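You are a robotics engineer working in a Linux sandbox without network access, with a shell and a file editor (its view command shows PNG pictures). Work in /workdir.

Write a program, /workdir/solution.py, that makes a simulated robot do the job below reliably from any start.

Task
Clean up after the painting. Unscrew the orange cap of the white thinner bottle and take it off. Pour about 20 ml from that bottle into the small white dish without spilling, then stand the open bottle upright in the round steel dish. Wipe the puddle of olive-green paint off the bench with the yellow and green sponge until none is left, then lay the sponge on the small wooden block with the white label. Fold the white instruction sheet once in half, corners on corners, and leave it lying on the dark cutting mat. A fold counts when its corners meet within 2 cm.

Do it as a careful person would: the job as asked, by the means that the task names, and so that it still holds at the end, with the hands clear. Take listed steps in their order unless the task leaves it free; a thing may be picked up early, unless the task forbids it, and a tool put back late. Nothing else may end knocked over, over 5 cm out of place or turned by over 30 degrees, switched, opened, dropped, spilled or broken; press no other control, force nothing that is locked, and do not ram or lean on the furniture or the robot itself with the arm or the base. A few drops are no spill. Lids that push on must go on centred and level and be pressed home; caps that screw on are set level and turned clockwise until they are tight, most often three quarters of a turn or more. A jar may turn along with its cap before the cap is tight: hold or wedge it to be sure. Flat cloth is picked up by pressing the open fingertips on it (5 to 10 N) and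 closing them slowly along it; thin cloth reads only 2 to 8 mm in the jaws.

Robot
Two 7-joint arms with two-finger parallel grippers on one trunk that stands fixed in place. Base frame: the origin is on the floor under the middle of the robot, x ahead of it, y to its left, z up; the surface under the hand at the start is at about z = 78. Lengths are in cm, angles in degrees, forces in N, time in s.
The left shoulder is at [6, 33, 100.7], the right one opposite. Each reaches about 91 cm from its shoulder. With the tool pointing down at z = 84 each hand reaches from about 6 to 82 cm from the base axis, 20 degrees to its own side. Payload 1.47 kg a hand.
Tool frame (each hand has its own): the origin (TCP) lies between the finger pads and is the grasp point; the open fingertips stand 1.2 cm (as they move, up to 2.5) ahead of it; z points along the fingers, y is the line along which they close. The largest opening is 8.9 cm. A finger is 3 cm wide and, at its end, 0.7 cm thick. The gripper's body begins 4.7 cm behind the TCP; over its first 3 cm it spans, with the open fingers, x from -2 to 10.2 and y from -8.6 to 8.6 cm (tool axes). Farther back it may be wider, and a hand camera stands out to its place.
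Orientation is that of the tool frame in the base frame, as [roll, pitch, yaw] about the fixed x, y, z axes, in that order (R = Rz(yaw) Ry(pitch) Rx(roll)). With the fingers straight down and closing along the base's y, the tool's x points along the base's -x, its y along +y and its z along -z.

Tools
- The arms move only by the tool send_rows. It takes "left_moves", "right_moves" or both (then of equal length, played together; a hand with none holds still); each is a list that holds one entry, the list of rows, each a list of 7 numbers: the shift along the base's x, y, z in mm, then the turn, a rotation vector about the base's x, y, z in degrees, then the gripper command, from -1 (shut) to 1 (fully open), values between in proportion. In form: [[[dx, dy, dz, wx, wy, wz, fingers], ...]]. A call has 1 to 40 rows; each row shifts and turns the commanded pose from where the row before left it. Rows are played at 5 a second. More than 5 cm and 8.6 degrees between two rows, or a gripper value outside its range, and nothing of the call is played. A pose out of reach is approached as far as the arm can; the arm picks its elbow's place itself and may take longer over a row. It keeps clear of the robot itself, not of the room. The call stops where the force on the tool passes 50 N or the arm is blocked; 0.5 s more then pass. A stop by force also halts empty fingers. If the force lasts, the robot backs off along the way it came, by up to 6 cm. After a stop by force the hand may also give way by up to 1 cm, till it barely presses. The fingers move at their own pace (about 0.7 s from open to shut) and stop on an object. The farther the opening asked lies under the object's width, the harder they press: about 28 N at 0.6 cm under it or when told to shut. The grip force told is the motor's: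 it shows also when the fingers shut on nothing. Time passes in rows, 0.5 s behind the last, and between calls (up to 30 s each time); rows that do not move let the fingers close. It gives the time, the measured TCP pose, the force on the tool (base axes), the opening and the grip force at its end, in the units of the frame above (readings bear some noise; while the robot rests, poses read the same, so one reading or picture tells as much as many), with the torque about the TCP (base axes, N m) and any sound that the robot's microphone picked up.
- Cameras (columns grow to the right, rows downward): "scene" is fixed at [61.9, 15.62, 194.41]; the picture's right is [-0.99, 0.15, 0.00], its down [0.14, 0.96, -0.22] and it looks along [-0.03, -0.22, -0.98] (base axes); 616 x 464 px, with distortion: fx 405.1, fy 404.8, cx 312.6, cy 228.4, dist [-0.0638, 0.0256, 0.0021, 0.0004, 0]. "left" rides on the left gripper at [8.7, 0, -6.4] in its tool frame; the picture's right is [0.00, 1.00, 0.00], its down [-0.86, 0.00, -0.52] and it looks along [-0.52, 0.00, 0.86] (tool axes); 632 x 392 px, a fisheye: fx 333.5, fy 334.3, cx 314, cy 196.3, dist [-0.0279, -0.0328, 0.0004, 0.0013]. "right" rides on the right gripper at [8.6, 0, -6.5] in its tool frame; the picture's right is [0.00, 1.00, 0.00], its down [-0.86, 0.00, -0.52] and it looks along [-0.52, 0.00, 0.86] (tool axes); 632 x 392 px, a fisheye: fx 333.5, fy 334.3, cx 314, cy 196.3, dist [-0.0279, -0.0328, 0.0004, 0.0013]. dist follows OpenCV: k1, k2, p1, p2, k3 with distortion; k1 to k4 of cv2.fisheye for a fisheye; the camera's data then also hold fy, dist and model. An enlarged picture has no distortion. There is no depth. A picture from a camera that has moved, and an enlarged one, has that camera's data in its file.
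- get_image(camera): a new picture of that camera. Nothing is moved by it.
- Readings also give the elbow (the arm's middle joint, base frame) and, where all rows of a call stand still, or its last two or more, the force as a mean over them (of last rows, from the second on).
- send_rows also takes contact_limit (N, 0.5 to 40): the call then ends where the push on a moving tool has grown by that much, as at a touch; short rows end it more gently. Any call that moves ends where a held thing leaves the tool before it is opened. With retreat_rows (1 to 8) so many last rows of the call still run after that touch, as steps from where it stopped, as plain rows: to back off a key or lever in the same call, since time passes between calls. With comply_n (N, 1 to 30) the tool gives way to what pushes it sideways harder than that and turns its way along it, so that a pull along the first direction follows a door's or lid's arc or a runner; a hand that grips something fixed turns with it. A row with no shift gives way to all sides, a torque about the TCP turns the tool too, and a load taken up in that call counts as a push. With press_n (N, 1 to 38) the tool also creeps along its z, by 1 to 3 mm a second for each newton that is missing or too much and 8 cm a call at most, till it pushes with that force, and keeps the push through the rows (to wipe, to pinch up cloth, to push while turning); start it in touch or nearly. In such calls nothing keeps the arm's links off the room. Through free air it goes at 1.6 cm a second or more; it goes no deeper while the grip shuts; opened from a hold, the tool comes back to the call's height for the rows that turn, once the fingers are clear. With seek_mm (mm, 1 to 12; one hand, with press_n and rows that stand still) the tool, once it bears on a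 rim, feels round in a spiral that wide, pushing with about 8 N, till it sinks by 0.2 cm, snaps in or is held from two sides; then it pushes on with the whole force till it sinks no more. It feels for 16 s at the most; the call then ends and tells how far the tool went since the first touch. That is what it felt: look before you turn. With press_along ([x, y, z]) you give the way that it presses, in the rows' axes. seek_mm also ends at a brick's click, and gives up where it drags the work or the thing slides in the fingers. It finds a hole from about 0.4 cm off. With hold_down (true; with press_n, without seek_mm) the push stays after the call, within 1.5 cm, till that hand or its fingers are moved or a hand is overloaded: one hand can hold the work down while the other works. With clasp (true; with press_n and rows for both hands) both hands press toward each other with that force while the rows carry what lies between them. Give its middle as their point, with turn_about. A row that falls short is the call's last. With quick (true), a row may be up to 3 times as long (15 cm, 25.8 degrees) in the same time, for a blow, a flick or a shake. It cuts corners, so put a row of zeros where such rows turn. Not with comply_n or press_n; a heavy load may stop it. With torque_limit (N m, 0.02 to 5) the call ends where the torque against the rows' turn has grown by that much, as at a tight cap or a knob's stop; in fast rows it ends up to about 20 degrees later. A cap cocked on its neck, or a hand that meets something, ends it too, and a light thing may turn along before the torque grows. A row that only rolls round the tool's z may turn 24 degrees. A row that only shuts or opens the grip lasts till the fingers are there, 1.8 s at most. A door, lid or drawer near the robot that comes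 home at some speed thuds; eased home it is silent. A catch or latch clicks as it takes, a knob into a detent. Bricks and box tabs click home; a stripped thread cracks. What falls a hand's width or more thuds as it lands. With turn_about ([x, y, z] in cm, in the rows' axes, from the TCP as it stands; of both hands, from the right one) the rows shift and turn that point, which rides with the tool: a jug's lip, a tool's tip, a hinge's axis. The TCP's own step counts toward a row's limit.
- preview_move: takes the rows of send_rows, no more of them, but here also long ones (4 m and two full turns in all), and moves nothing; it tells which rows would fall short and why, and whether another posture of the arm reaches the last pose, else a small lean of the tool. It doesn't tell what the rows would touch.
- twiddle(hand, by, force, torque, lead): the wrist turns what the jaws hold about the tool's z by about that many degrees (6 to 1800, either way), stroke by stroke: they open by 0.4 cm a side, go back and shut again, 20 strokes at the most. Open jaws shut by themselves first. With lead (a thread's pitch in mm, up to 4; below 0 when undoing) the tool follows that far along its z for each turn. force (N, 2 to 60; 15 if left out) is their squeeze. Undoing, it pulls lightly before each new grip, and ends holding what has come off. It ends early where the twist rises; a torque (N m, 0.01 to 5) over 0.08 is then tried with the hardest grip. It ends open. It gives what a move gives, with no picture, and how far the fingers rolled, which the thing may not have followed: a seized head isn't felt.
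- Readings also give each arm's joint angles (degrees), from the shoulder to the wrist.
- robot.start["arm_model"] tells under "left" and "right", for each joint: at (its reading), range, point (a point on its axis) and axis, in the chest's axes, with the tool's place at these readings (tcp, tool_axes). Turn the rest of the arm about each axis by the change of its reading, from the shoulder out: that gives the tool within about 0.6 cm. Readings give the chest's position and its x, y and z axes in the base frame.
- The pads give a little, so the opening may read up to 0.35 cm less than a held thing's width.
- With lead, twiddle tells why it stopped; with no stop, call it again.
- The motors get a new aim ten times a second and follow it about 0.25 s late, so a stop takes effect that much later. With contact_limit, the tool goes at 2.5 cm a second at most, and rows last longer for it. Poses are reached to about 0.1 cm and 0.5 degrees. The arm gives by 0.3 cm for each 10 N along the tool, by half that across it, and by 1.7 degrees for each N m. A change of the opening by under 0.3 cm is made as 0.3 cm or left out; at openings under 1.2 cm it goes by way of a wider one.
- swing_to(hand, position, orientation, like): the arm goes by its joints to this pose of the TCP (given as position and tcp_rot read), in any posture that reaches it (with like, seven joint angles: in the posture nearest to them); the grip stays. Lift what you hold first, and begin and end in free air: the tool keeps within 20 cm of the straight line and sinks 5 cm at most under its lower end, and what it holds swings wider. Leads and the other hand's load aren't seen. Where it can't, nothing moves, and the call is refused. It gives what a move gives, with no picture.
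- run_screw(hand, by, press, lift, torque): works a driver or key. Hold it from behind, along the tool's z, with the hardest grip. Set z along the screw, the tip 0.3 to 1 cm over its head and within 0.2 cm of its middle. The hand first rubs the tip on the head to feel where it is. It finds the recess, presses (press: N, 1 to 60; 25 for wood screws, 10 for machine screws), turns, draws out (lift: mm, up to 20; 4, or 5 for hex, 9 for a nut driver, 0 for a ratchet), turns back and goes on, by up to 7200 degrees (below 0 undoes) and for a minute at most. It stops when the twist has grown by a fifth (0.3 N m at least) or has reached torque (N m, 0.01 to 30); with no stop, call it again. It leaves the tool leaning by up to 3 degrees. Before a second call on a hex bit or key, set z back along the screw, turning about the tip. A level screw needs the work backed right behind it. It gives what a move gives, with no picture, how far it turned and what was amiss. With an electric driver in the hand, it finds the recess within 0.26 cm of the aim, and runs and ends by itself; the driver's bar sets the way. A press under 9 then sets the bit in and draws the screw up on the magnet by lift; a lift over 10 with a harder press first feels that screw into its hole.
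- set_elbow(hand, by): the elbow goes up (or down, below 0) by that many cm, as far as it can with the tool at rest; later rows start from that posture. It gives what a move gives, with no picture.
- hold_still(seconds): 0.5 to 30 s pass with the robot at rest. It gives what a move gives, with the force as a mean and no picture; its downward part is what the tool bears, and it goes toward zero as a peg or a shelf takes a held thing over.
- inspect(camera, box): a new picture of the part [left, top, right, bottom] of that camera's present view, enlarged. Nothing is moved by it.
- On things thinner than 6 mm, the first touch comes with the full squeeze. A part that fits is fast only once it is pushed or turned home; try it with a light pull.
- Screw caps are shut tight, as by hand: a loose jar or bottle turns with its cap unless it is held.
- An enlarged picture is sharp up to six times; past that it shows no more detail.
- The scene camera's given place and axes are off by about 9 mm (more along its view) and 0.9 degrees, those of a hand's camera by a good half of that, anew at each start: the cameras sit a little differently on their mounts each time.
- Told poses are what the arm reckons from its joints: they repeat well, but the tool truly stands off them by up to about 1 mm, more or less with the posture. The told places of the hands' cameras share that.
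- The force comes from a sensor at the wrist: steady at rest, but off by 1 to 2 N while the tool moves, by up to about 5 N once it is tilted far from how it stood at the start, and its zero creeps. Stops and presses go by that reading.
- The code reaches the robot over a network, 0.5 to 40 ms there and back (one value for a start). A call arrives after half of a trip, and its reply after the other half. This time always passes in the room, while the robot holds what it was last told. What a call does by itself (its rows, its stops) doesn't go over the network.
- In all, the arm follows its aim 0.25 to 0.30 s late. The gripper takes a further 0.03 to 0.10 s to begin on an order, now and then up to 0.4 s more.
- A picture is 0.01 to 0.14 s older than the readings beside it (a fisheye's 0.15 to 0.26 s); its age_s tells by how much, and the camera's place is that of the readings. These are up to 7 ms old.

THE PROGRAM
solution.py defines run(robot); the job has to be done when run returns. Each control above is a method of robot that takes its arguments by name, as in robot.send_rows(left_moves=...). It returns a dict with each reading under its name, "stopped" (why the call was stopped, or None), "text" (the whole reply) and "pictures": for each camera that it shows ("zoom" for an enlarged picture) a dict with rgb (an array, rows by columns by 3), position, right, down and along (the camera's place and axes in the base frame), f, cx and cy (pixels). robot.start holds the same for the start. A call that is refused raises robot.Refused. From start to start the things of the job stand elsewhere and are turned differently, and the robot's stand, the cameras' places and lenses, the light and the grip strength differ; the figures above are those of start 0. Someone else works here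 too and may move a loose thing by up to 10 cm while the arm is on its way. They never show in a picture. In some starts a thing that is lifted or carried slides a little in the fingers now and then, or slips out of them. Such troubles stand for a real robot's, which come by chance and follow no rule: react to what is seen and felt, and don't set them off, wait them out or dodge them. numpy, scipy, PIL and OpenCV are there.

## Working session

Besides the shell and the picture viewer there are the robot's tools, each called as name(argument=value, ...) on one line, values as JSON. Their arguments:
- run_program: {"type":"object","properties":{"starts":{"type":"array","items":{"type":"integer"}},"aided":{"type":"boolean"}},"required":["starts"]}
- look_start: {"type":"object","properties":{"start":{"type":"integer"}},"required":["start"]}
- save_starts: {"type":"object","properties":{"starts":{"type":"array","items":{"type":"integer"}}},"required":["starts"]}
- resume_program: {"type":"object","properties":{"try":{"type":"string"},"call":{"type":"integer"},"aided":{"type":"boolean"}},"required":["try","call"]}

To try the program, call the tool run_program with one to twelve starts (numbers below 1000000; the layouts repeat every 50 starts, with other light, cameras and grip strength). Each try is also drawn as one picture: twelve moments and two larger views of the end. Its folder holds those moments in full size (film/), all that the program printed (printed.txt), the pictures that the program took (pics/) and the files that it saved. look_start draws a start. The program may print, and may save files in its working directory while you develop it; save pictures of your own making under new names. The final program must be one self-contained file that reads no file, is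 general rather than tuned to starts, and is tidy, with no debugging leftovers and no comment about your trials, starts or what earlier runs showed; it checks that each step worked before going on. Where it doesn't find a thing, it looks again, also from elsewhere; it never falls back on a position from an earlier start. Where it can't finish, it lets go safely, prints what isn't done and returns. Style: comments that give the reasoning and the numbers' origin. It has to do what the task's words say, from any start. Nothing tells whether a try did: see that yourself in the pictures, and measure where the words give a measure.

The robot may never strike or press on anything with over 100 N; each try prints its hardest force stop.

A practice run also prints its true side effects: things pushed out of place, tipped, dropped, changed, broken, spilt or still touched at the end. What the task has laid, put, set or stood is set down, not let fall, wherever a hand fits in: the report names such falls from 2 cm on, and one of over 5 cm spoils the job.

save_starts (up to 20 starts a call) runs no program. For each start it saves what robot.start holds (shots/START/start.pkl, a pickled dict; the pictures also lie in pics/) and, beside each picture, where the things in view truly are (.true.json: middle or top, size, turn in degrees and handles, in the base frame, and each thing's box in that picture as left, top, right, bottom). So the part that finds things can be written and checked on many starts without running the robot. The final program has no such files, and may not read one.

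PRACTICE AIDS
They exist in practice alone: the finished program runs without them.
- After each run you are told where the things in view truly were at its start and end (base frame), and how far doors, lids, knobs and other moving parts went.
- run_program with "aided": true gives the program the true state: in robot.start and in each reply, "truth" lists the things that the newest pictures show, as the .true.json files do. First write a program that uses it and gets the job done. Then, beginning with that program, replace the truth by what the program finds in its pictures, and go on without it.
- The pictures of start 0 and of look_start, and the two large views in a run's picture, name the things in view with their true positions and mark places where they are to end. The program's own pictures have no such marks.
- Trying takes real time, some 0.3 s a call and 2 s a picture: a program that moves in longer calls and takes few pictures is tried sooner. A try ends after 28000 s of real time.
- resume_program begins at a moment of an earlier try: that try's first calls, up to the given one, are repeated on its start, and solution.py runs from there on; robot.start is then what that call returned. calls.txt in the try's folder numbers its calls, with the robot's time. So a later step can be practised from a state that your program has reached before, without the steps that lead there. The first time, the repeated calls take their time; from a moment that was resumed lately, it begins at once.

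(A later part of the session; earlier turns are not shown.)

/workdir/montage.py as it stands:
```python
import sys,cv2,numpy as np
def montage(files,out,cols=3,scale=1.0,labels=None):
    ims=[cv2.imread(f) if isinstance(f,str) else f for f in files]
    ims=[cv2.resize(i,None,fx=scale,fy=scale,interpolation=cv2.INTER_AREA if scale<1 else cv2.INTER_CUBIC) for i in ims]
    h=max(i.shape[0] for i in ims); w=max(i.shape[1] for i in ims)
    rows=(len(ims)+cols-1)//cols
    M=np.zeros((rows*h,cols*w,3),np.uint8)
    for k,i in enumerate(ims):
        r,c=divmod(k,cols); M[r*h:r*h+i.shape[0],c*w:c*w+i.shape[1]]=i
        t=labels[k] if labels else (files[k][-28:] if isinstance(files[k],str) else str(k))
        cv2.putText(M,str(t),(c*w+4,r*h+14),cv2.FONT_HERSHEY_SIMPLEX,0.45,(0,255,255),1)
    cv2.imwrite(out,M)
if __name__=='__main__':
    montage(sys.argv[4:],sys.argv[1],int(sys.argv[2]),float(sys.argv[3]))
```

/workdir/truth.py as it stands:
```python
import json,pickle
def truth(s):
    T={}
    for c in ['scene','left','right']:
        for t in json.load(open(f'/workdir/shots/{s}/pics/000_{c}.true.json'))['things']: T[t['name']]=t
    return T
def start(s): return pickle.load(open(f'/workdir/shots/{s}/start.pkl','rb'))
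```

run_program(starts=[0], aided=true)

```text
start 0: the program ran to its end; ended at 17 s after 12 calls; force stops 0; side effects: sponge was laid on the spill, not wiped over it; picture: runs/003_start0/film.png
truly, at the start (base frame, cm): thinner bottle middle [45.4, -39.7, 83.8], turned -150.0 degrees; white mixing dish middle [49.8, -29.3, 79.1], turned -117.0 degrees; dish top [33.6, 24.0, 79.4], turned -164.0 degrees; sponge middle [44.8, 37.0, 79.6]; wooden display base middle [34.2, -17.6, 78.9], turned -127.0 degrees; instruction sheet middle [70.7, 2.5, 78.3], its own corners [[55.2, 11.8, 78.0], [56.7, -8.9, 78.0], [86.1, -6.8, 78.3], [84.6, 13.9, 78.4]], 100% lying open; cutting mat top [80.3, 3.8, 78.3], turned -90.0 degrees; thinner cap middle [45.4, -39.7, 89.2], turned -150.0 degrees; timer dial middle [62.5, -33.5, 82.8], turned to 0.0 degrees (shut 0.0, open 355.0); steel parts dish middle [33.6, 24.0, 80.1], turned -164.0 degrees; kitchen timer middle [62.5, -33.5, 79.7], turned -90.0 degrees; black computer mouse middle [68.0, -21.9, 80.1], turned -87.0 degrees; left mouse button middle [70.3, -20.0, 81.0], turned to -0.0 degrees (shut 0.0, open 2.0); right mouse button middle [70.6, -23.5, 81.0], turned to -0.0 degrees (shut 0.0, open 2.0)
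truly, at the end (base frame, cm): thinner bottle middle [45.4, -39.7, 83.8], turned -150.0 degrees; white mixing dish middle [49.8, -29.3, 79.1], turned -117.0 degrees; dish top [33.6, 24.0, 79.4], turned -164.0 degrees; sponge middle [44.8, 37.0, 79.6]; wooden display base middle [34.2, -17.6, 78.9], turned -127.0 degrees; instruction sheet middle [70.7, 2.5, 78.3], its own corners [[55.2, 11.8, 78.0], [56.7, -8.9, 78.0], [86.1, -6.8, 78.3], [84.6, 13.9, 78.4]], 100% lying open; cutting mat top [80.3, 3.8, 78.3], turned -90.0 degrees; thinner cap middle [45.4, -39.7, 89.2], turned -150.0 degrees; timer dial middle [62.5, -33.5, 82.8], turned to 0.0 degrees (shut 0.0, open 355.0); kitchen timer middle [62.5, -33.5, 79.7], turned -90.0 degrees; steel parts dish middle [33.6, 24.0, 80.1], turned -164.0 degrees; black computer mouse middle [68.0, -21.9, 80.1], turned -87.0 degrees; right mouse button middle [70.6, -23.5, 81.0], turned to -0.0 degrees (shut 0.0, open 2.0); pencil middle [65.0, -57.5, 78.4], turned -2.0 degrees; left mouse button middle [70.3, -20.0, 81.0], turned to -0.0 degrees (shut 0.0, open 2.0); scroll wheel middle [71.2, -21.8, 80.2], turned to 0.0 degrees (shut 0.0, open 360.0)
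truly, parts that move: timer dial turns from 0 (shut) to 355 (open) degrees: 0 at the start, 0 to 0 on the way, 0 at the end; left mouse button turns from 0 (shut) to 2 (open) degrees: -0 at the start, -0 to -0 on the way, -0 at the end; right mouse button turns from 0 (shut) to 2 (open) degrees: -0 at the start, -0 to -0 on the way, -0 at the end; scroll wheel turns from 0 (shut) to 360 (open) degrees: 0 at the start, 0 to 0 on the way, 0 at the end
e, 'text': 'every row is in reach', 'every row is in reach': '', 'truth': [{'name': 'thinner bottle', 'centre': [45.4, -39.7, 83.8], 'size': [4.4, 4.4, 11.6], 'yaw': -150.0, 'tilt': 0, 'foot_top_z': [78.0, 89.6]}, {'name': 'white mixing dish', 'centre': [49.8, -29.3, 79.1], 'size': [6.8, 6.6, 2.3], 'yaw': -117.0, 'tilt': 0, 'foot_top_z': [78.0, 80.3]}, {'name': 'dish', 'top': [33.6, 24.0, 79.4], 'size': [6.8, 6.8], 'yaw': -164.0}, {'name': 'sponge', 'centre': [44.8, 37.0, 79.6], 'corners': [[49.2, 33.9, 80.9], [49.3, 39.9, 79.7], [40.4, 40.1, 78.3], [40.3, 34.1, 79.7]], 'top_z': 81.2}, {'name': 'wooden display base', 'centre': [34.2, -17.6, 78.9], 'size': [10.0, 14.0, 1.8], 'yaw': -127.0, 'tilt': 0, 'foot_top_z': [78.0, 79.7]}, {'name': 'instruction sheet', 'centre': [70.7, 2.5, 78.3], 'corners': [[86.1, -6.8, 78.3], [84.6, 13.9, 78.4], [55.2, 11.8, 78.0], [56.7, -8.9, 78.0]], 'top_z': 78.4, 'own_corners': [[55.2, 11.8, 78.0], [56.7, -8.9, 78.0], [86.1, -6.8, 78.3], [84.6, 13.9, 78.4]], 'lies_open': 1.0}, {'name': 'cutting mat', 'top': [80.3, 3.8, 78.3], 'size': [58.0, 43.0], 'yaw': -90.0}, {'name': 'thinner cap', 'centre': [45.4, -39.7, 89.2], 'size': [2.6, 2.6, 1.4], 'yaw': -150.0, 'tilt': 0, 'foot_top_z': [88.5, 89.9]}, {'name': 'timer dial', 'centre': [62.5, -33.5, 82.8], 'moves': 'turns', 'axis': [0.0, 0.0, -1.0], 'pivot':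 [62.5, -33.5, 81.9], 'now': 0.0, 'shut_open': [0.0, 355.0]}, {'name': 'kitchen timer', 'centre': [62.5, -33.5, 79.7], 'size': [6.2, 6.2, 3.4], 'yaw': -90.0, 'tilt': 0, 'foot_top_z': [78.0, 81.4]}, {'name': 'steel parts dish', 'centre': [33.6, 24.0, 80.1], 'size': [11.0, 10.7, 4.2], 'yaw': -164.0, 'tilt': 0, 'foot_top_z': [78.0, 82.2]}, {'name': 'black computer mouse', 'centre': [68.0, -21.9, 80.1], 'size': [6.6, 11.2, 3.6], 'yaw': -87.0, 'tilt': 0, 'foot_top_z': [78.3, 81.9]}, {'name': 'right mouse button', 'centre': [70.6, -23.5, 81.0], 'moves': 'turns', 'axis': [-0.05, 1.0, 0.0], 'pivot': [68.6, -21.9, 81.6], 'now': -0.0, 'shut_open': [0.0, 2.0]}, {'name': 'pencil', 'centre': [65.0, -57.5, 78.4], 'size': [17.2, 0.8, 0.8], 'yaw': -2.0, 'tilt': 0, 'foot_top_z': [78.0, 78.8]}, {'name': 'left mouse button', 'centre': [70.3, -20.0, 81.0], 'moves': 'turns', 'axis': [-0.05, 1.0, 0.0], 'pivot': [68.6, -21.9, 81.6], 'now': -0.0, 'shut_open': [0.0, 2.0]}, {'name': 'scroll wheel', 'centre': [71.2, -21.8, 80.2], 'moves': 'turns', 'axis': [0.05, -1.0, 0.0], 'pivot': [71.2, -21.8, 80.2], 'now': 0.0, 'shut_open': [0.0, 360.0]}], 'pictures': {}}
```

```bash
cd /workdir; ls runs/003_start0 runs/003_start0/*/; cut -c1-700 runs/003_start0/printed.txt; cat runs/003_start0/calls.txt
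```

```text
runs/003_start0:
calls.txt
film
film.png
pics
printed.txt
solution.py

runs/003_start0/film/:
00_0s.png
01_0s.png
02_5s.png
03_5s.png
04_5s.png
05_10s.png
06_10s.png
07_15s.png
08_15s.png
09_15s.png
10_17s.png
11_17s.png

runs/003_start0/pics/:
000_left.json
000_left.png
000_right.json
000_right.png
000_scene.json
000_scene.png
010_zoom.json
010_zoom.png
011_zoom.json
011_zoom.png
012_zoom.json
012_zoom.png
013_zoom.json
013_zoom.png
/workdir/runs/003_start0 3.13.15 (main, Aug  5 2026, 12:25:43) [GCC 15.3.0] ['.link', 'solution.py', 'printed.txt', 'pics']
['shots', 'montage.py', 'solution.py', 'tmp', 'truth.py', 'pics', 'start0', 'runs']
['Refused', 'start']
[{'name': 'thinner bottle', 'centre': [45.4, -39.7, 83.8], 'size': [4.4, 4.4, 11.6], 'yaw': -150.0, 'tilt': 0, 'foot_top_z': [78.0, 89.6]}, {'name': 'white mixing dish', 'centre': [49.8, -29.3, 79.1], 'size': [6.8, 6.6, 2.3], 'yaw': -117.0, 'tilt': 0, 'foot_top_z': [78.0, 80.3]}, {'name': 'dish', 'top': [33.6, 24.0, 79.4], 'size': [6.8, 6.8], 'yaw': -164.0}, {'name': 'sponge', 'centre': [44.8, 37.0, 79.6], 'corners': [[49.2, 33.9, 80.9], [49.3, 39.9, 79.7], [40.4, 40.1, 78.3], [40.3, 34.1, 79.7]], 'top_z': 81.2}, {'name': 'wooden display base', 'centre': [34.2, -17.6, 78.9], 'size': [10.0, 14.0, 1.8], 'yaw': -127.0, 'tilt': 0, 'foot_top_z': [78.0, 79.7]}, {'name': 'instruction sheet', 'centr
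2.6 [-0.1, 0.1, 0.1] [-0.01, -0.01, 0.0] [0.1, 0.2, 0.1] [-0.03, 0.01, 0.0]
5.1 [-0.1, 0.1, 0.0] [-0.01, -0.01, 0.0] [0.0, 0.1, -0.1] [-0.02, -0.01, 0.0]
7.6 [-0.1, 0.0, -0.1] [0.0, -0.02, 0.0] [0.2, 0.0, 0.0] [0.0, 0.02, 0.0]
10.1 [-0.1, 0.2, -0.1] [-0.02, 0.0, 0.0] [0.1, -0.3, -0.2] [0.05, 0.02, 0.0]
12.7 [0.0, 0.0, 0.1] [-0.01, -0.01, 0.0] [0.2, 0.1, 0.0] [-0.01, 0.02, 0.0]
15.2 [-0.3, 0.0, 0.1] [0.0, -0.04, 0.0] [0.3, -0.1, -0.1] [0.02, 0.04, 0.0]
time_s: 15.2
left_position: [37.77, 10.53, 109.86]
left_tcp_rot: [179.9, 0.2, 180.0]
left_force: [-0.3, 0.0, 0.1]
left_mean force: [-0.11, 0.02, 0.02]
left_moment: [0.0, -0.04, 0.0]
left_gripper_width: 8.88
left_gripper_force: 0.1
left_joint angles: [51.1, -17.6, -13.0, 112.8, -4.1, 84.4, -140.9]
left_elbow: [4.39, 36.81, 130.2]
right_position: [39.58, -23.95, 105.08]
right_tcp_rot: [180.0, 0.0, 180.0]
right_force: [0.3, -0.1, -0.1]
right_mean force: [0.06, 0.01, -0.03]
right_moment: [0.02, 0.04, 0.0]
right_gripper_width: 8.88
right_gripper_force: 0.1
right_joint angles: [63.8, -34.0, -37.0, 126.8, -19.9, 82.0, -145.3]
right_elbow: [3.11, -45.99, 127.31]
chest position: [-0.02, -0.0, 100.68]
chest axes: [[1.0, 0.0, 0.0], [0.0, 1.0, 0.0], [0.0, 0.0, 1.0]]
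2.34 times; it has an f, cx and cy of its own
{'position': array([ 30.94, -23.91, 111.59]), 'right': array([9.e-04, 1.e+00, 0.e+00]), 'down': array([ 8.561e-01, -7.000e-04,  5.169e-01]), 'along': array([ 5.169e-01, -4.000e-04, -8.561e-01]), 'f': 778.9, 'cx': 617.5, 'cy': 370.3, 'age_s': 0.164, 'rgb': (632, 632, 3)}
time_s: 16.7
left_position: [37.78, 10.52, 109.85]
left_tcp_rot: [179.9, 0.2, 179.9]
left_force: [0.0, -0.2, 0.1]
left_moment: [0.04, 0.0, 0.0]
left_gripper_width: 8.88
left_gripper_force: 0.0
left_joint angles: [51.1, -17.6, -13.0, 112.8, -4.1, 84.4, -140.9]
left_elbow: [4.39, 36.81, 130.2]
right_position: [39.52, -35.93, 97.02]
right_tcp_rot: [179.9, -0.1, 180.0]
right_force: [0.1, 0.1, -0.2]
right_moment: [0.0, 0.03, -0.01]
right_gripper_width: 8.88
right_gripper_force: 0.1
right_joint angles: [53.8, -42.1, -48.5, 139.4, -31.3, 74.1, -156.6]
right_elbow: [-0.89, -49.11, 124.81]
right joints allow a turn about the tool's z of: [360.0, -50.0]
chest position: [-0.02, -0.0, 100.68]
chest axes: [[1.0, 0.0, -0.0001], [0.0, 1.0, 0.0], [0.0001, 0.0, 1.0]]
dict_keys([])
{'stopped': None, 'text': 'every row is in reach', 'every row is in reach': '', 'truth': [{'name': 'thinner bottle', 'centre': [45.4, -39.7, 83.8], 'size': [4.4, 4.4, 11.6], 'yaw': -150.0, 'tilt': 0, 'foot_top_z': [78.0, 89.6]}, {'name': 'white mixing dish', 'centre': [49.8, -29.3, 79.1], 'size': [6.8, 6.6, 2.3], 'yaw': -117.0, 'tilt': 0, 'foot_top_z': [78.0, 80.3]}, {'name': 'dish', 'top': [33.6, 24.0, 79.4], 'size': [6.8, 6.8], 'yaw': -164.0}, {'name': 'sponge', 'centre': [44.8, 37.0, 79.6], 'corners': [[49.2, 33.9, 80.9], [49.3, 39.9, 79.7], [40.4, 40.1, 78.3], [40.3, 34.1, 79.7]], 'top_z': 81.2}, {'name': 'wooden display base', 'centre': [34.2, -17.6, 78.9], 'size': [10.0, 14.0, 1.8], 'y
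1 2.6 s hold_still
2 5.1 s hold_still
3 7.6 s hold_still
4 10.1 s hold_still
5 12.7 s hold_still
6 15.2 s hold_still
7 15.2 s inspect
8 15.2 s inspect
9 15.3 s inspect
10 15.3 s inspect
11 16.7 s send_rows
12 16.7 s preview_move
```

View /workdir/runs/003_start0/film.png

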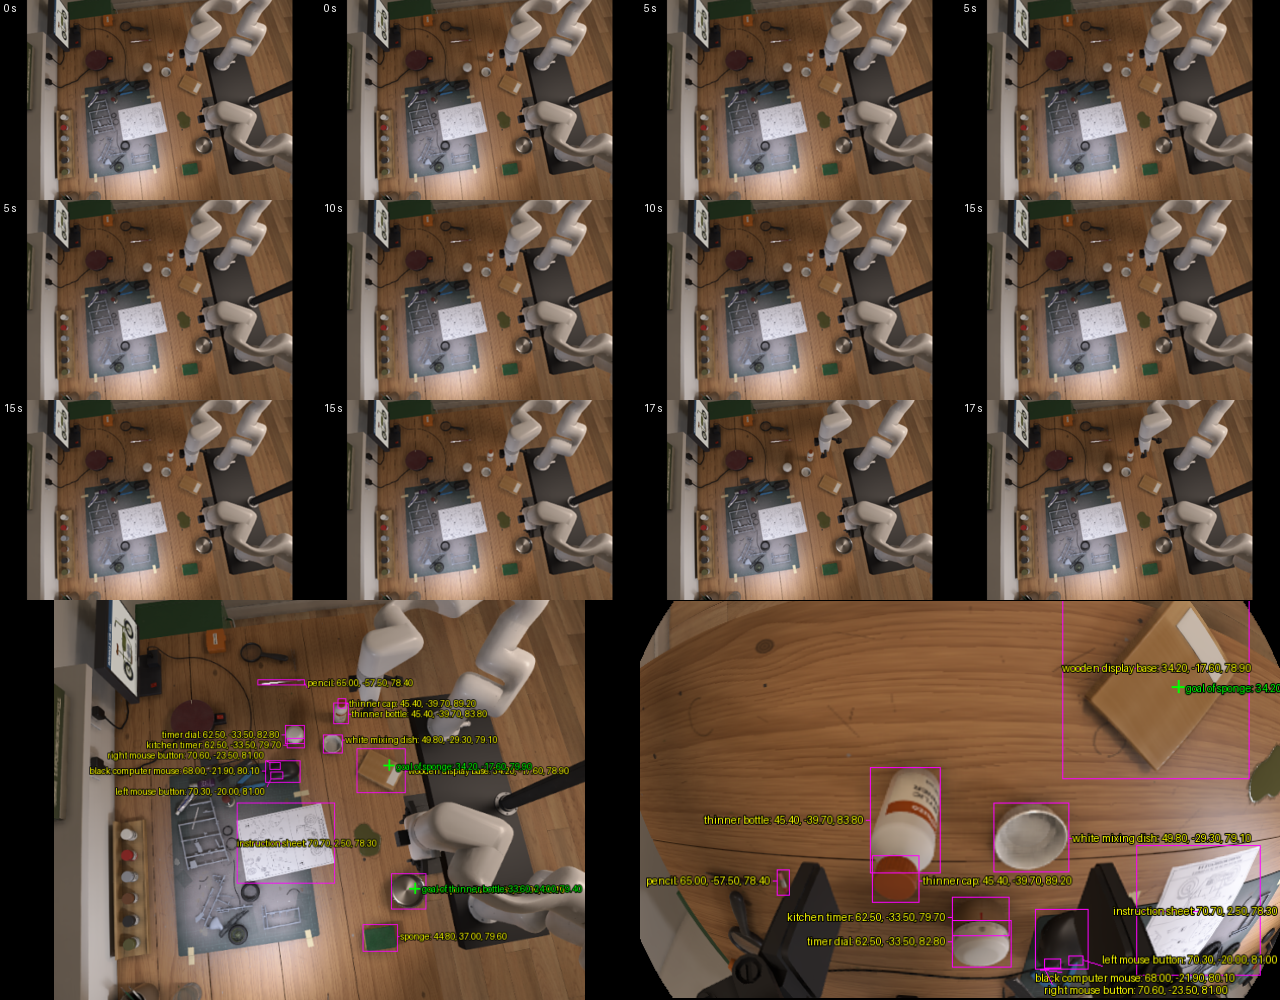

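```bash
cd /workdir; python3 montage.py tmp/m1.png 2 1 runs/003_start0/pics/01*_zoom.png
```

```text
(no output)
```

View /workdir/tmp/m1.png

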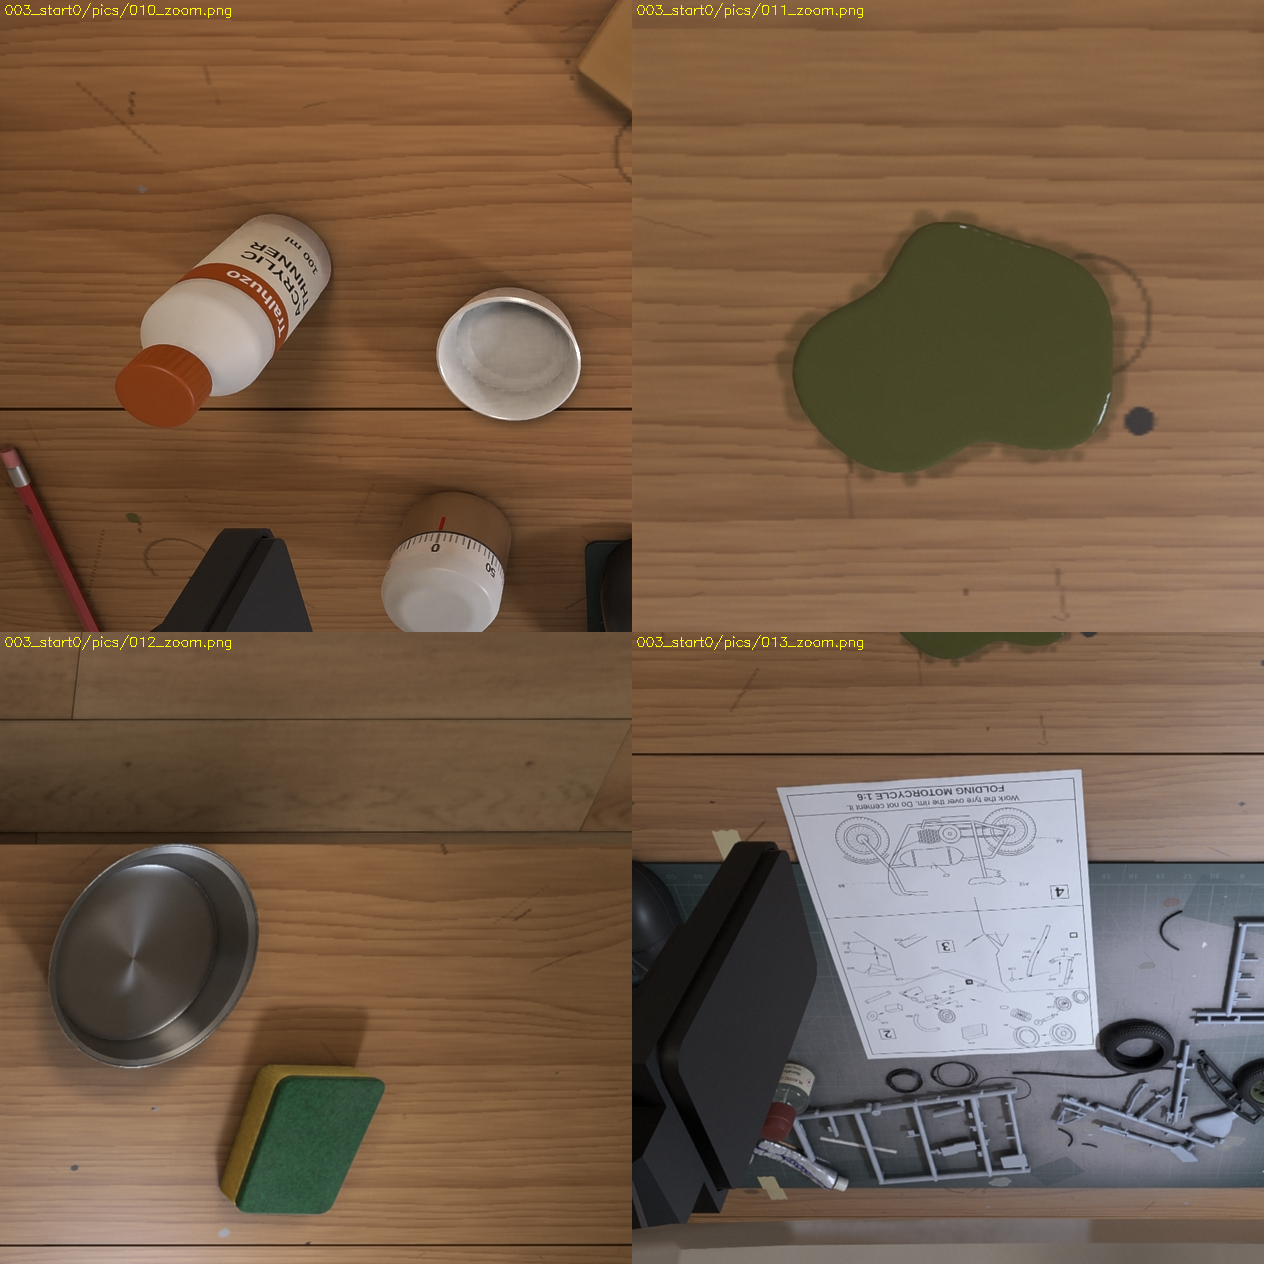

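```bash
cd /workdir; cat > lib.py <<'E'
import numpy as np, cv2
from scipy.spatial.transform import Rotation as Rot
np.set_printoptions(precision=2,suppress=True,linewidth=160)
X,Y,Z=np.eye(3)
def rot(axis,deg): return Rot.from_rotvec(np.asarray(axis,float)/np.linalg.norm(axis)*np.radians(deg)).as_matrix()
def rotvec(R): return np.degrees(Rot.from_matrix(R).as_rotvec())
def from_rpy(a): return Rot.from_euler('xyz',a,degrees=True).as_matrix()
def to_rpy(R): return Rot.from_matrix(R).as_euler('xyz',degrees=True)
DOWN=np.diag([-1.,1.,-1.])
def tool(az,pitch=90):
    """fingers point toward azimuth az, pitch deg below level; camera side up (when pitch=90 camera is toward az.. )"""
    # pitch 90: z down, x toward az
    return rot(Z,az)@rot(Y,pitch)@np.array([[0,0,1.],[0,-1,0],[1,0,0]])
def down(yaw=0,lean=0):
    """yaw 0: as at start (camera toward the robot). lean>0: fingers point forward (away from camera side)"""
    return rot(Z,yaw)@rot(Y,-lean)@DOWN
def cmd(w): return float(np.clip(w/8.9*2-1,-1,1))
class Bot:
    def __init__(s,robot):
        s.robot=robot; s.r=dict(robot.start); s.grip={}
        for h in ('left','right'):
            w=s.r[h+'_gripper_width']
            s.grip[h]=-1 if s.r[h+'_gripper_force']>10 else cmd(w)
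    def call(s,name,**k):
        r=getattr(s.robot,name)(**k); s.r.update(r); 
        if r.get('stopped'): print('  stopped:',name,r['stopped'])
        return r
    def pos(s,h): return np.array(s.r[h+'_position'],float)
    def R(s,h): return from_rpy(s.r[h+'_tcp_rot'])
    def q(s,h): return np.array(s.r[h+'_joint angles'],float)
    def show(s,h,tag=''):
        r=s.r; print(tag,h,'t',r['time_s'],'p',r[h+'_position'],'rot',r[h+'_tcp_rot'],'F',r[h+'_force'],'M',r[h+'_moment'],'w',r[h+'_gripper_width'],'gf',r[h+'_gripper_force'],'q',r[h+'_joint angles'])
    def rows(s,h,poses,step=3.0,turn=7.5,grip=None):
        p,R=s.pos(h),s.R(h); out=[]
        if grip is not None: s.grip[h]=grip
        for P,Q in poses:
            P=p if P is None else np.asarray(P,float); Q=R if Q is None else Q
            w=rotvec(Q@R.T); d=P-p
            n=max(1,int(np.ceil(max(np.linalg.norm(d)/step,np.linalg.norm(w)/turn))))
            out+=[[*(d*10/n),*(w/n),s.grip[h]]]*n
            p,R=P,Q
        return [[float(v) for v in r] for r in out]
    def send(s,rows,**k):
        n=max(len(v) for v in rows.values())
        for h,v in rows.items(): rows[h]=v+[[0,0,0,0,0,0,v[-1][6]]]*(n-len(v))
        for i in range(0,n,40):
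            r=s.call('send_rows',**{h+'_moves':[v[i:i+40]] for h,v in rows.items()},**k)
            if r['stopped']: break
        return r
    def move(s,h,P=None,Q=None,step=3.0,turn=7.5,grip=None,**k):
        return s.send({h:s.rows(h,[(P,Q)],step,turn,grip)},**k)
    def path(s,h,poses,step=3.0,turn=7.5,grip=None,**k):
        return s.send({h:s.rows(h,poses,step,turn,grip)},**k)
    def jaws(s,h,g,n=1,**k):
        g0=s.grip[h]; s.grip[h]=g
        return s.send({h:[[0,0,0,0,0,0,float(g0+(g-g0)*(i+1)/n)] for i in range(n)]},**k)
    def pic(s,c): return s.call('get_image',camera=c)['pictures'][c]
    def zoom(s,c,box): return s.call('inspect',camera=c,box=[int(b) for b in box])['pictures']['zoom']
    def truth(s,name):
        for t in s.r['truth']:
            if t['name']==name: return t
def project(cam,P):
    P=np.asarray(P,float); d=P.reshape(-1,3)-cam['position']
    c=d@np.array([cam['right'],cam['down'],cam['along']]).T
    m=cam.get('model'); 
    if m=='fisheye':
        r=np.hypot(c[:,0],c[:,1])+1e-9; th=np.arctan2(r,c[:,2]); k=cam['dist']
        td=th*(1+k[0]*th**2+k[1]*th**4+k[2]*th**6+k[3]*th**8)
        x,y=c[:,0]/r*td,c[:,1]/r*td
    else:
        x,y=c[:,0]/c[:,2],c[:,1]/c[:,2]
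        if m:
            k1,k2,p1,p2,k3=cam['dist']; r2=x*x+y*y; g=1+k1*r2+k2*r2**2+k3*r2**3
            x,y=x*g+2*p1*x*y+p2*(r2+2*x*x),y*g+p1*(r2+2*y*y)+2*p2*x*y
    return np.stack([cam['f']*x+cam['cx'],cam.get('fy',cam['f'])*y+cam['cy']],-1).reshape(P.shape[:-1]+(2,))
def zoom_on(b,c,P,half,ref=None):
    cam=ref or b.pic(c)
    u=project(cam,P); H,W=cam['rgb'].shape[:2]
    return b.zoom(c,[max(0,u[0]-half),max(0,u[1]-half),min(W,u[0]+half),min(H,u[1]+half)])
E
cat > solution.py <<'E'
import sys; sys.path.insert(0,'/workdir')
from lib import *
def run(robot):
    b=Bot(robot)
    sc=robot.start['pictures']['scene']
    C=np.array(b.truth('instruction sheet')['own_corners'])
    mid=(C[0]+C[1])/2; u=(C[3]+C[2])/2-mid; L=np.linalg.norm(u); u/=L; u[2]=0
    yaw=np.degrees(np.arctan2(u[1],u[0])); print(C,L,yaw)
    # left hand watches from the side
    b.move('left',[52,30,92],rot(Z,-90)@rot(Y,-20)@DOWN)
    b.show('left')
    p=mid+u*2.5
    b.move('right',[p[0],p[1],86],down(yaw),grip=cmd(5))
    b.show('right'); b.pic('right')
    b.move('right',[p[0],p[1],78],step=0.5,contact_limit=3)
    b.show('right'); b.pic('left')
    r=b.send({'right':[[0,0,0,0,0,0,b.grip['right']]]*3},press_n=7); b.show('right')
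    r=b.jaws('right',-1,n=15,press_n=7); print(r['text']); b.pic('left'); b.pic('right')
    b.move('right',b.pos('right')+[1,0,5],step=1); b.show('right'); b.pic('left'); b.pic('right'); zoom_on(b,'scene',mid+u*L/2,80,sc)
    print(b.truth('instruction sheet'))
E
```

```text
(no output)
```

run_program(starts=[1], aided=true)

```text
start 1: the program ran to its end; ended at 17 s after 13 calls; force stops 0; side effects: instructions is still touched; sponge was laid on the spill, not wiped over it; picture: runs/004_start1/film.png
truly, at the start (base frame, cm): thinner bottle middle [42.9, -27.0, 83.8], turned 173.0 degrees; white mixing dish middle [32.6, -21.9, 79.1], turned -138.0 degrees; dish top [45.3, 39.7, 79.4], turned 33.0 degrees; sponge middle [30.8, 33.6, 79.6]; wooden display base middle [33.2, -34.9, 78.9], turned 180.0 degrees; instruction sheet middle [65.7, -2.5, 78.3], its own corners [[50.2, 6.8, 78.0], [51.7, -13.9, 78.0], [81.1, -11.8, 78.3], [79.6, 8.9, 78.4]], 100% lying open; cutting mat top [75.3, -1.2, 78.3], turned -90.0 degrees; thinner cap middle [42.9, -27.0, 89.2], turned 173.0 degrees; timer dial middle [57.5, -38.5, 82.8], turned to 0.0 degrees (shut 0.0, open 355.0); black computer mouse middle [63.0, -26.9, 80.1], turned -87.0 degrees; kitchen timer middle [57.5, -38.5, 79.7], turned -90.0 degrees; left mouse button middle [65.3, -25.0, 81.0], turned to -0.0 degrees (shut 0.0, open 2.0); right mouse button middle [65.6, -28.5, 81.0], turned to -0.0 degrees (shut 0.0, open 2.0); steel parts dish middle [45.3, 39.7, 80.1], turned 33.0 degrees; narrow sprue middle [69.8, 20.7, 78.7], turned -90.0 degrees
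truly, at the end (base frame, cm): thinner bottle middle [42.9, -27.0, 83.8], turned 173.0 degrees; white mixing dish middle [32.6, -21.9, 79.1], turned -138.0 degrees; dish top [45.3, 39.7, 79.4], turned 33.0 degrees; sponge middle [30.8, 33.6, 79.6]; wooden display base middle [33.2, -34.9, 78.9], turned 180.0 degrees; instruction sheet middle [63.2, -1.6, 81.8], its own corners [[48.9, 2.1, 84.7], [51.0, -10.5, 79.8], [78.5, -8.9, 78.3], [73.8, 11.4, 78.3]], 84% lying open; cutting mat top [75.3, -1.2, 78.3], turned -90.0 degrees; curved black tubing middle [65.0, 13.8, 78.4]; steel parts dish middle [45.3, 39.7, 80.1], turned 33.0 degrees; left mouse button middle [65.3, -25.0, 81.0], turned to -0.0 degrees (shut 0.0, open 2.0); black computer mouse middle [63.0, -26.9, 80.1], turned -87.0 degrees; scroll wheel middle [66.2, -26.8, 80.2], turned to 0.0 degrees (shut 0.0, open 360.0); thinner cap middle [42.9, -27.0, 89.2], turned 173.0 degrees; right mouse button middle [65.6, -28.5, 81.0], turned to -0.0 degrees (shut 0.0, open 2.0); narrow sprue middle [69.8, 20.7, 78.7], turned -90.0 degrees; blue sprue nippers middle [75.9, -23.1, 78.7], turned -90.0 degrees
truly, parts that move: timer dial turns from 0 (shut) to 355 (open) degrees: 0 at the start, 0 to 0 on the way, 0 at the end; left mouse button turns from 0 (shut) to 2 (open) degrees: -0 at the start, -0 to -0 on the way, -0 at the end; right mouse button turns from 0 (shut) to 2 (open) degrees: -0 at the start, -0 to -0 on the way, -0 at the end; scroll wheel turns from 0 (shut) to 360 (open) degrees: 0 at the start, 0 to 0 on the way, 0 at the end
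[[ 50.2   6.8  78. ]
 [ 51.7 -13.9  78. ]
 [ 81.1 -11.8  78.3]
 [ 79.6   8.9  78.4]] 29.476982545708427 4.0856167799748775
 left t 3.6 p [47.64, 23.83, 96.77] rot [-175.9, 14.3, 118.7] F [0.2, -0.1, 0.6] M [0.04, 0.04, 0.0] w 8.88 gf 0.1 q [130.7, -115.5, -42.7, 123.6, -84.7, 127.7, -175.2]
 right t 6.4 p [53.49, -3.44, 85.94] rot [179.9, -0.3, -176.0] F [0.1, -0.1, -0.1] M [0.01, 0.01, -0.01] w 5.0 gf 0.1 q [73.2, 33.3, -48.9, 102.7, 29.5, 57.9, -171.4]
  stopped: send_rows stopped in row 13 (right hand): the force on the tool changed by as much as was asked; the commanded pose now lies on the row's line, as far along as the tool got
 right t 9.6 p [53.42, -3.43, 80.41] rot [179.9, -0.2, -176.0] F [0.0, 0.2, 0.9] M [-0.01, 0.0, 0.0] w 5.0 gf 0.1 q [65.7, 35.4, -38.6, 105.2, 28.6, 49.6, -170.8]
 right t 10.8 p [53.52, -3.37, 80.4] rot [179.9, 0.0, -176.1] F [-1.2, -0.6, 8.5] M [-0.13, 0.04, -0.03] w 5.04 gf 1.1 q [65.7, 35.5, -38.4, 105.1, 28.6, 49.3, -170.7]
time_s: 15.0
left_position: [47.63, 23.83, 96.77]
left_tcp_rot: [-175.9, 14.3, 118.7]
left_force: [0.1, 0.2, 0.4]
left_mean force: [0.22, 0.17, 0.33]
left_moment: [-0.01, 0.02, 0.0]
left_gripper_width: 8.88
left_gripper_force: 0.1
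left_joint angles: [130.7, -115.5, -42.8, 123.6, -84.6, 127.6, -175.2]
left_elbow: [27.01, 52.01, 91.6]
right_position: [53.58, -3.38, 80.71]
right_tcp_rot: [179.7, 0.4, -176.1]
right_force: [0.3, -0.3, 7.1]
right_mean force: [-0.04, -0.6, 7.59]
right_moment: [-0.08, -0.07, -0.01]
right_gripper_width: 0.15
right_gripper_force: 28.1
right_joint angles: [65.6, 34.8, -38.3, 105.5, 28.1, 48.9, -170.4]
right_elbow: [17.3, -15.98, 122.41]
right joints allow a turn about the tool's z of: [360.0, -60.0]
chest position: [-0.0, -0.01, 100.7]
chest axes: [[1.0, 0.0, 0.0001], [0.0, 1.0, 0.0], [-0.0001, 0.0, 1.0]]
 right t 16.9 p [54.49, -3.43, 85.25] rot [-180.0, 0.0, -176.0] F [-0.2, 0.0, -0.2] M [0.0, -0.02, 0.0] w 0.15 gf 28.1 q [65.0, 31.8, -39.5, 101.4, 23.9, 55.6, -168.2]
{'name': 'instruction sheet', 'centre': [63.2, -1.6, 81.8], 'corners': [[78.5, -8.9, 78.3], [73.8, 11.4, 78.3], [48.9, 2.1, 84.7], [51.0, -10.5, 79.8]], 'top_z': 86.2, 'own_corners': [[48.9, 2.1, 84.7], [51.0, -10.5, 79.8], [78.5, -8.9, 78.3], [73.8, 11.4, 78.3]], 'lies_open': 0.84}
```

```bash
cd /workdir; cat > v.sh <<'E'
#!/bin/bash
# v.sh [cols] [scale] [first] [count]: montage of newest run's pictures
d=${RUN:-$(ls -d runs/* | tail -1)}
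f=$(ls $d/pics/*.png | grep -v '/000_' | tail -n +${3:-1} | head -${4:-12})
python3 montage.py tmp/m.png ${1:-3} ${2:-1} $f; echo $d $(ls $d/pics/*.png | grep -v '/000_' | wc -l)
E
chmod +x v.sh; ./v.sh 3
```

```text
runs/004_start1 7
```

View /workdir/tmp/m.png

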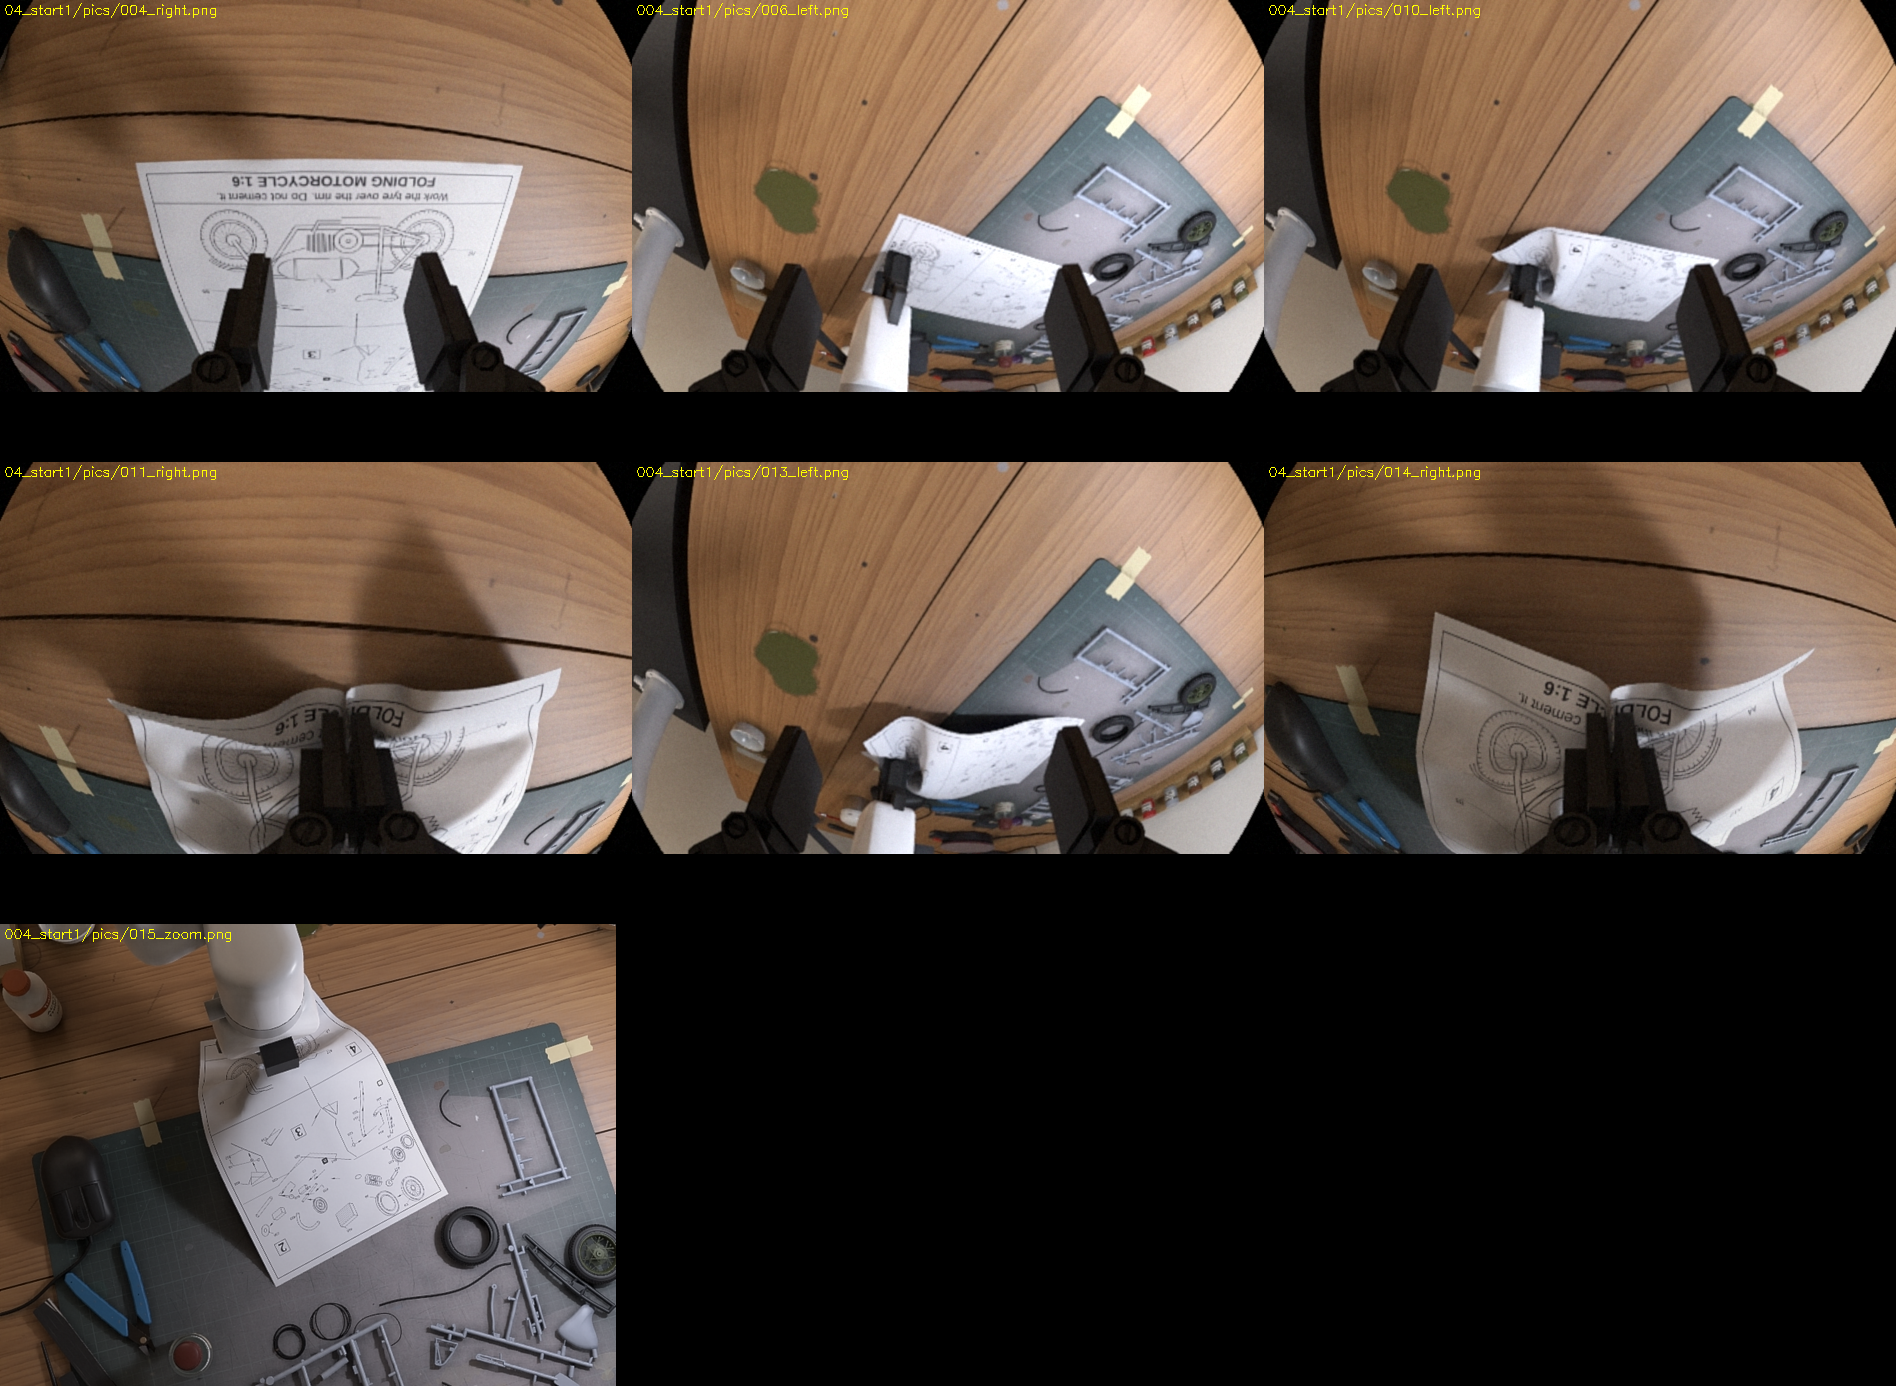

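```bash
cd /workdir; cat > solution.py <<'E'
import sys; sys.path.insert(0,'/workdir')
from lib import *
import truth
def run(robot):
    b=Bot(robot); print(robot.start.keys())
    sc=truth.start(1)['pictures']['scene']
    b.move('right',b.pos('right')-[1,0,4],step=1)
    b.jaws('right',cmd(6),n=4)
    b.move('right',b.pos('right')+[-5,0,8],step=2); b.pic('right'); b.pic('left'); zoom_on(b,'scene',[62,0,78],80,sc)
    print(b.truth('instruction sheet'))
E
```

```text
(no output)
```

resume_program(try="runs/004_start1", call=13, aided=true)

```text
start 1: the program ran to its end; ended at 23 s after 6 calls; force stops 0; side effects: sponge was laid on the spill, not wiped over it; picture: runs/005_start1/film.png
truly, at the start (base frame, cm): thinner bottle middle [42.9, -27.0, 83.8], turned 173.0 degrees; white mixing dish middle [32.6, -21.9, 79.1], turned -138.0 degrees; dish top [45.3, 39.7, 79.4], turned 33.0 degrees; sponge middle [30.8, 33.6, 79.6]; wooden display base middle [33.2, -34.9, 78.9], turned 180.0 degrees; instruction sheet middle [65.7, -2.5, 78.3], its own corners [[50.2, 6.8, 78.0], [51.7, -13.9, 78.0], [81.1, -11.8, 78.3], [79.6, 8.9, 78.4]], 100% lying open; cutting mat top [75.3, -1.2, 78.3], turned -90.0 degrees; thinner cap middle [42.9, -27.0, 89.2], turned 173.0 degrees; timer dial middle [57.5, -38.5, 82.8], turned to 0.0 degrees (shut 0.0, open 355.0); black computer mouse middle [63.0, -26.9, 80.1], turned -87.0 degrees; kitchen timer middle [57.5, -38.5, 79.7], turned -90.0 degrees; left mouse button middle [65.3, -25.0, 81.0], turned to -0.0 degrees (shut 0.0, open 2.0); right mouse button middle [65.6, -28.5, 81.0], turned to -0.0 degrees (shut 0.0, open 2.0); steel parts dish middle [45.3, 39.7, 80.1], turned 33.0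 degrees; narrow sprue middle [69.8, 20.7, 78.7], turned -90.0 degrees
truly, at the end (base frame, cm): thinner bottle middle [42.9, -27.0, 83.8], turned 173.0 degrees; white mixing dish middle [32.6, -21.9, 79.1], turned -138.0 degrees; dish top [45.3, 39.7, 79.4], turned 33.0 degrees; sponge middle [30.8, 33.6, 79.6]; wooden display base middle [33.2, -34.9, 78.9], turned 180.0 degrees; instruction sheet middle [63.3, -0.8, 79.0], its own corners [[48.5, 4.6, 81.4], [49.9, -10.4, 79.6], [78.8, -9.1, 78.3], [75.9, 11.5, 78.4]], 92% lying open; cutting mat top [75.3, -1.2, 78.3], turned -90.0 degrees; steel parts dish middle [45.3, 39.7, 80.1], turned 33.0 degrees; thinner cap middle [42.9, -27.0, 89.2], turned 173.0 degrees; curved black tubing middle [65.0, 13.8, 78.4]; left mouse button middle [65.3, -25.0, 81.0], turned to -0.0 degrees (shut 0.0, open 2.0); narrow sprue middle [69.8, 20.7, 78.7], turned -90.0 degrees; black computer mouse middle [63.0, -26.9, 80.1], turned -87.0 degrees; scroll wheel middle [66.2, -26.8, 80.2], turned to 0.0 degrees (shut 0.0, open 360.0); right mouse button middle [65.6, -28.5, 81.0], turned to -0.0 degrees (shut 0.0, open 2.0); blue sprue nippers middle [75.9, -23.1, 78.7], turned -90.0 degrees
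truly, parts that move: timer dial turns from 0 (shut) to 355 (open) degrees: 0 at the start, 0 to 0 on the way, 0 at the end; left mouse button turns from 0 (shut) to 2 (open) degrees: -0 at the start, -0 to -0 on the way, -0 at the end; right mouse button turns from 0 (shut) to 2 (open) degrees: -0 at the start, -0 to -0 on the way, -0 at the end; scroll wheel turns from 0 (shut) to 360 (open) degrees: 0 at the start, 0 to 0 on the way, 0 at the end
dict_keys(['stopped', 'text', 'time_s', 'left_position', 'left_tcp_rot', 'left_force', 'left_moment', 'left_gripper_width', 'left_gripper_force', 'left_joint angles', 'left_elbow', 'right_position', 'right_tcp_rot', 'right_force', 'right_moment', 'right_gripper_width', 'right_gripper_force', 'right_joint angles', 'right_elbow', 'chest position', 'chest axes', '2.86 times; it has an f, cx and cy of its own', 'truth', 'pictures', 'arm_model'])
{'name': 'instruction sheet', 'centre': [63.3, -0.8, 79.0], 'corners': [[78.8, -9.1, 78.3], [75.9, 11.5, 78.4], [48.5, 4.6, 81.4], [49.9, -10.4, 79.6]], 'top_z': 81.6, 'own_corners': [[48.5, 4.6, 81.4], [49.9, -10.4, 79.6], [78.8, -9.1, 78.3], [75.9, 11.5, 78.4]], 'lies_open': 0.92}
```

```bash
cd /workdir; ./v.sh 3
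```

```text
runs/005_start1 4
```

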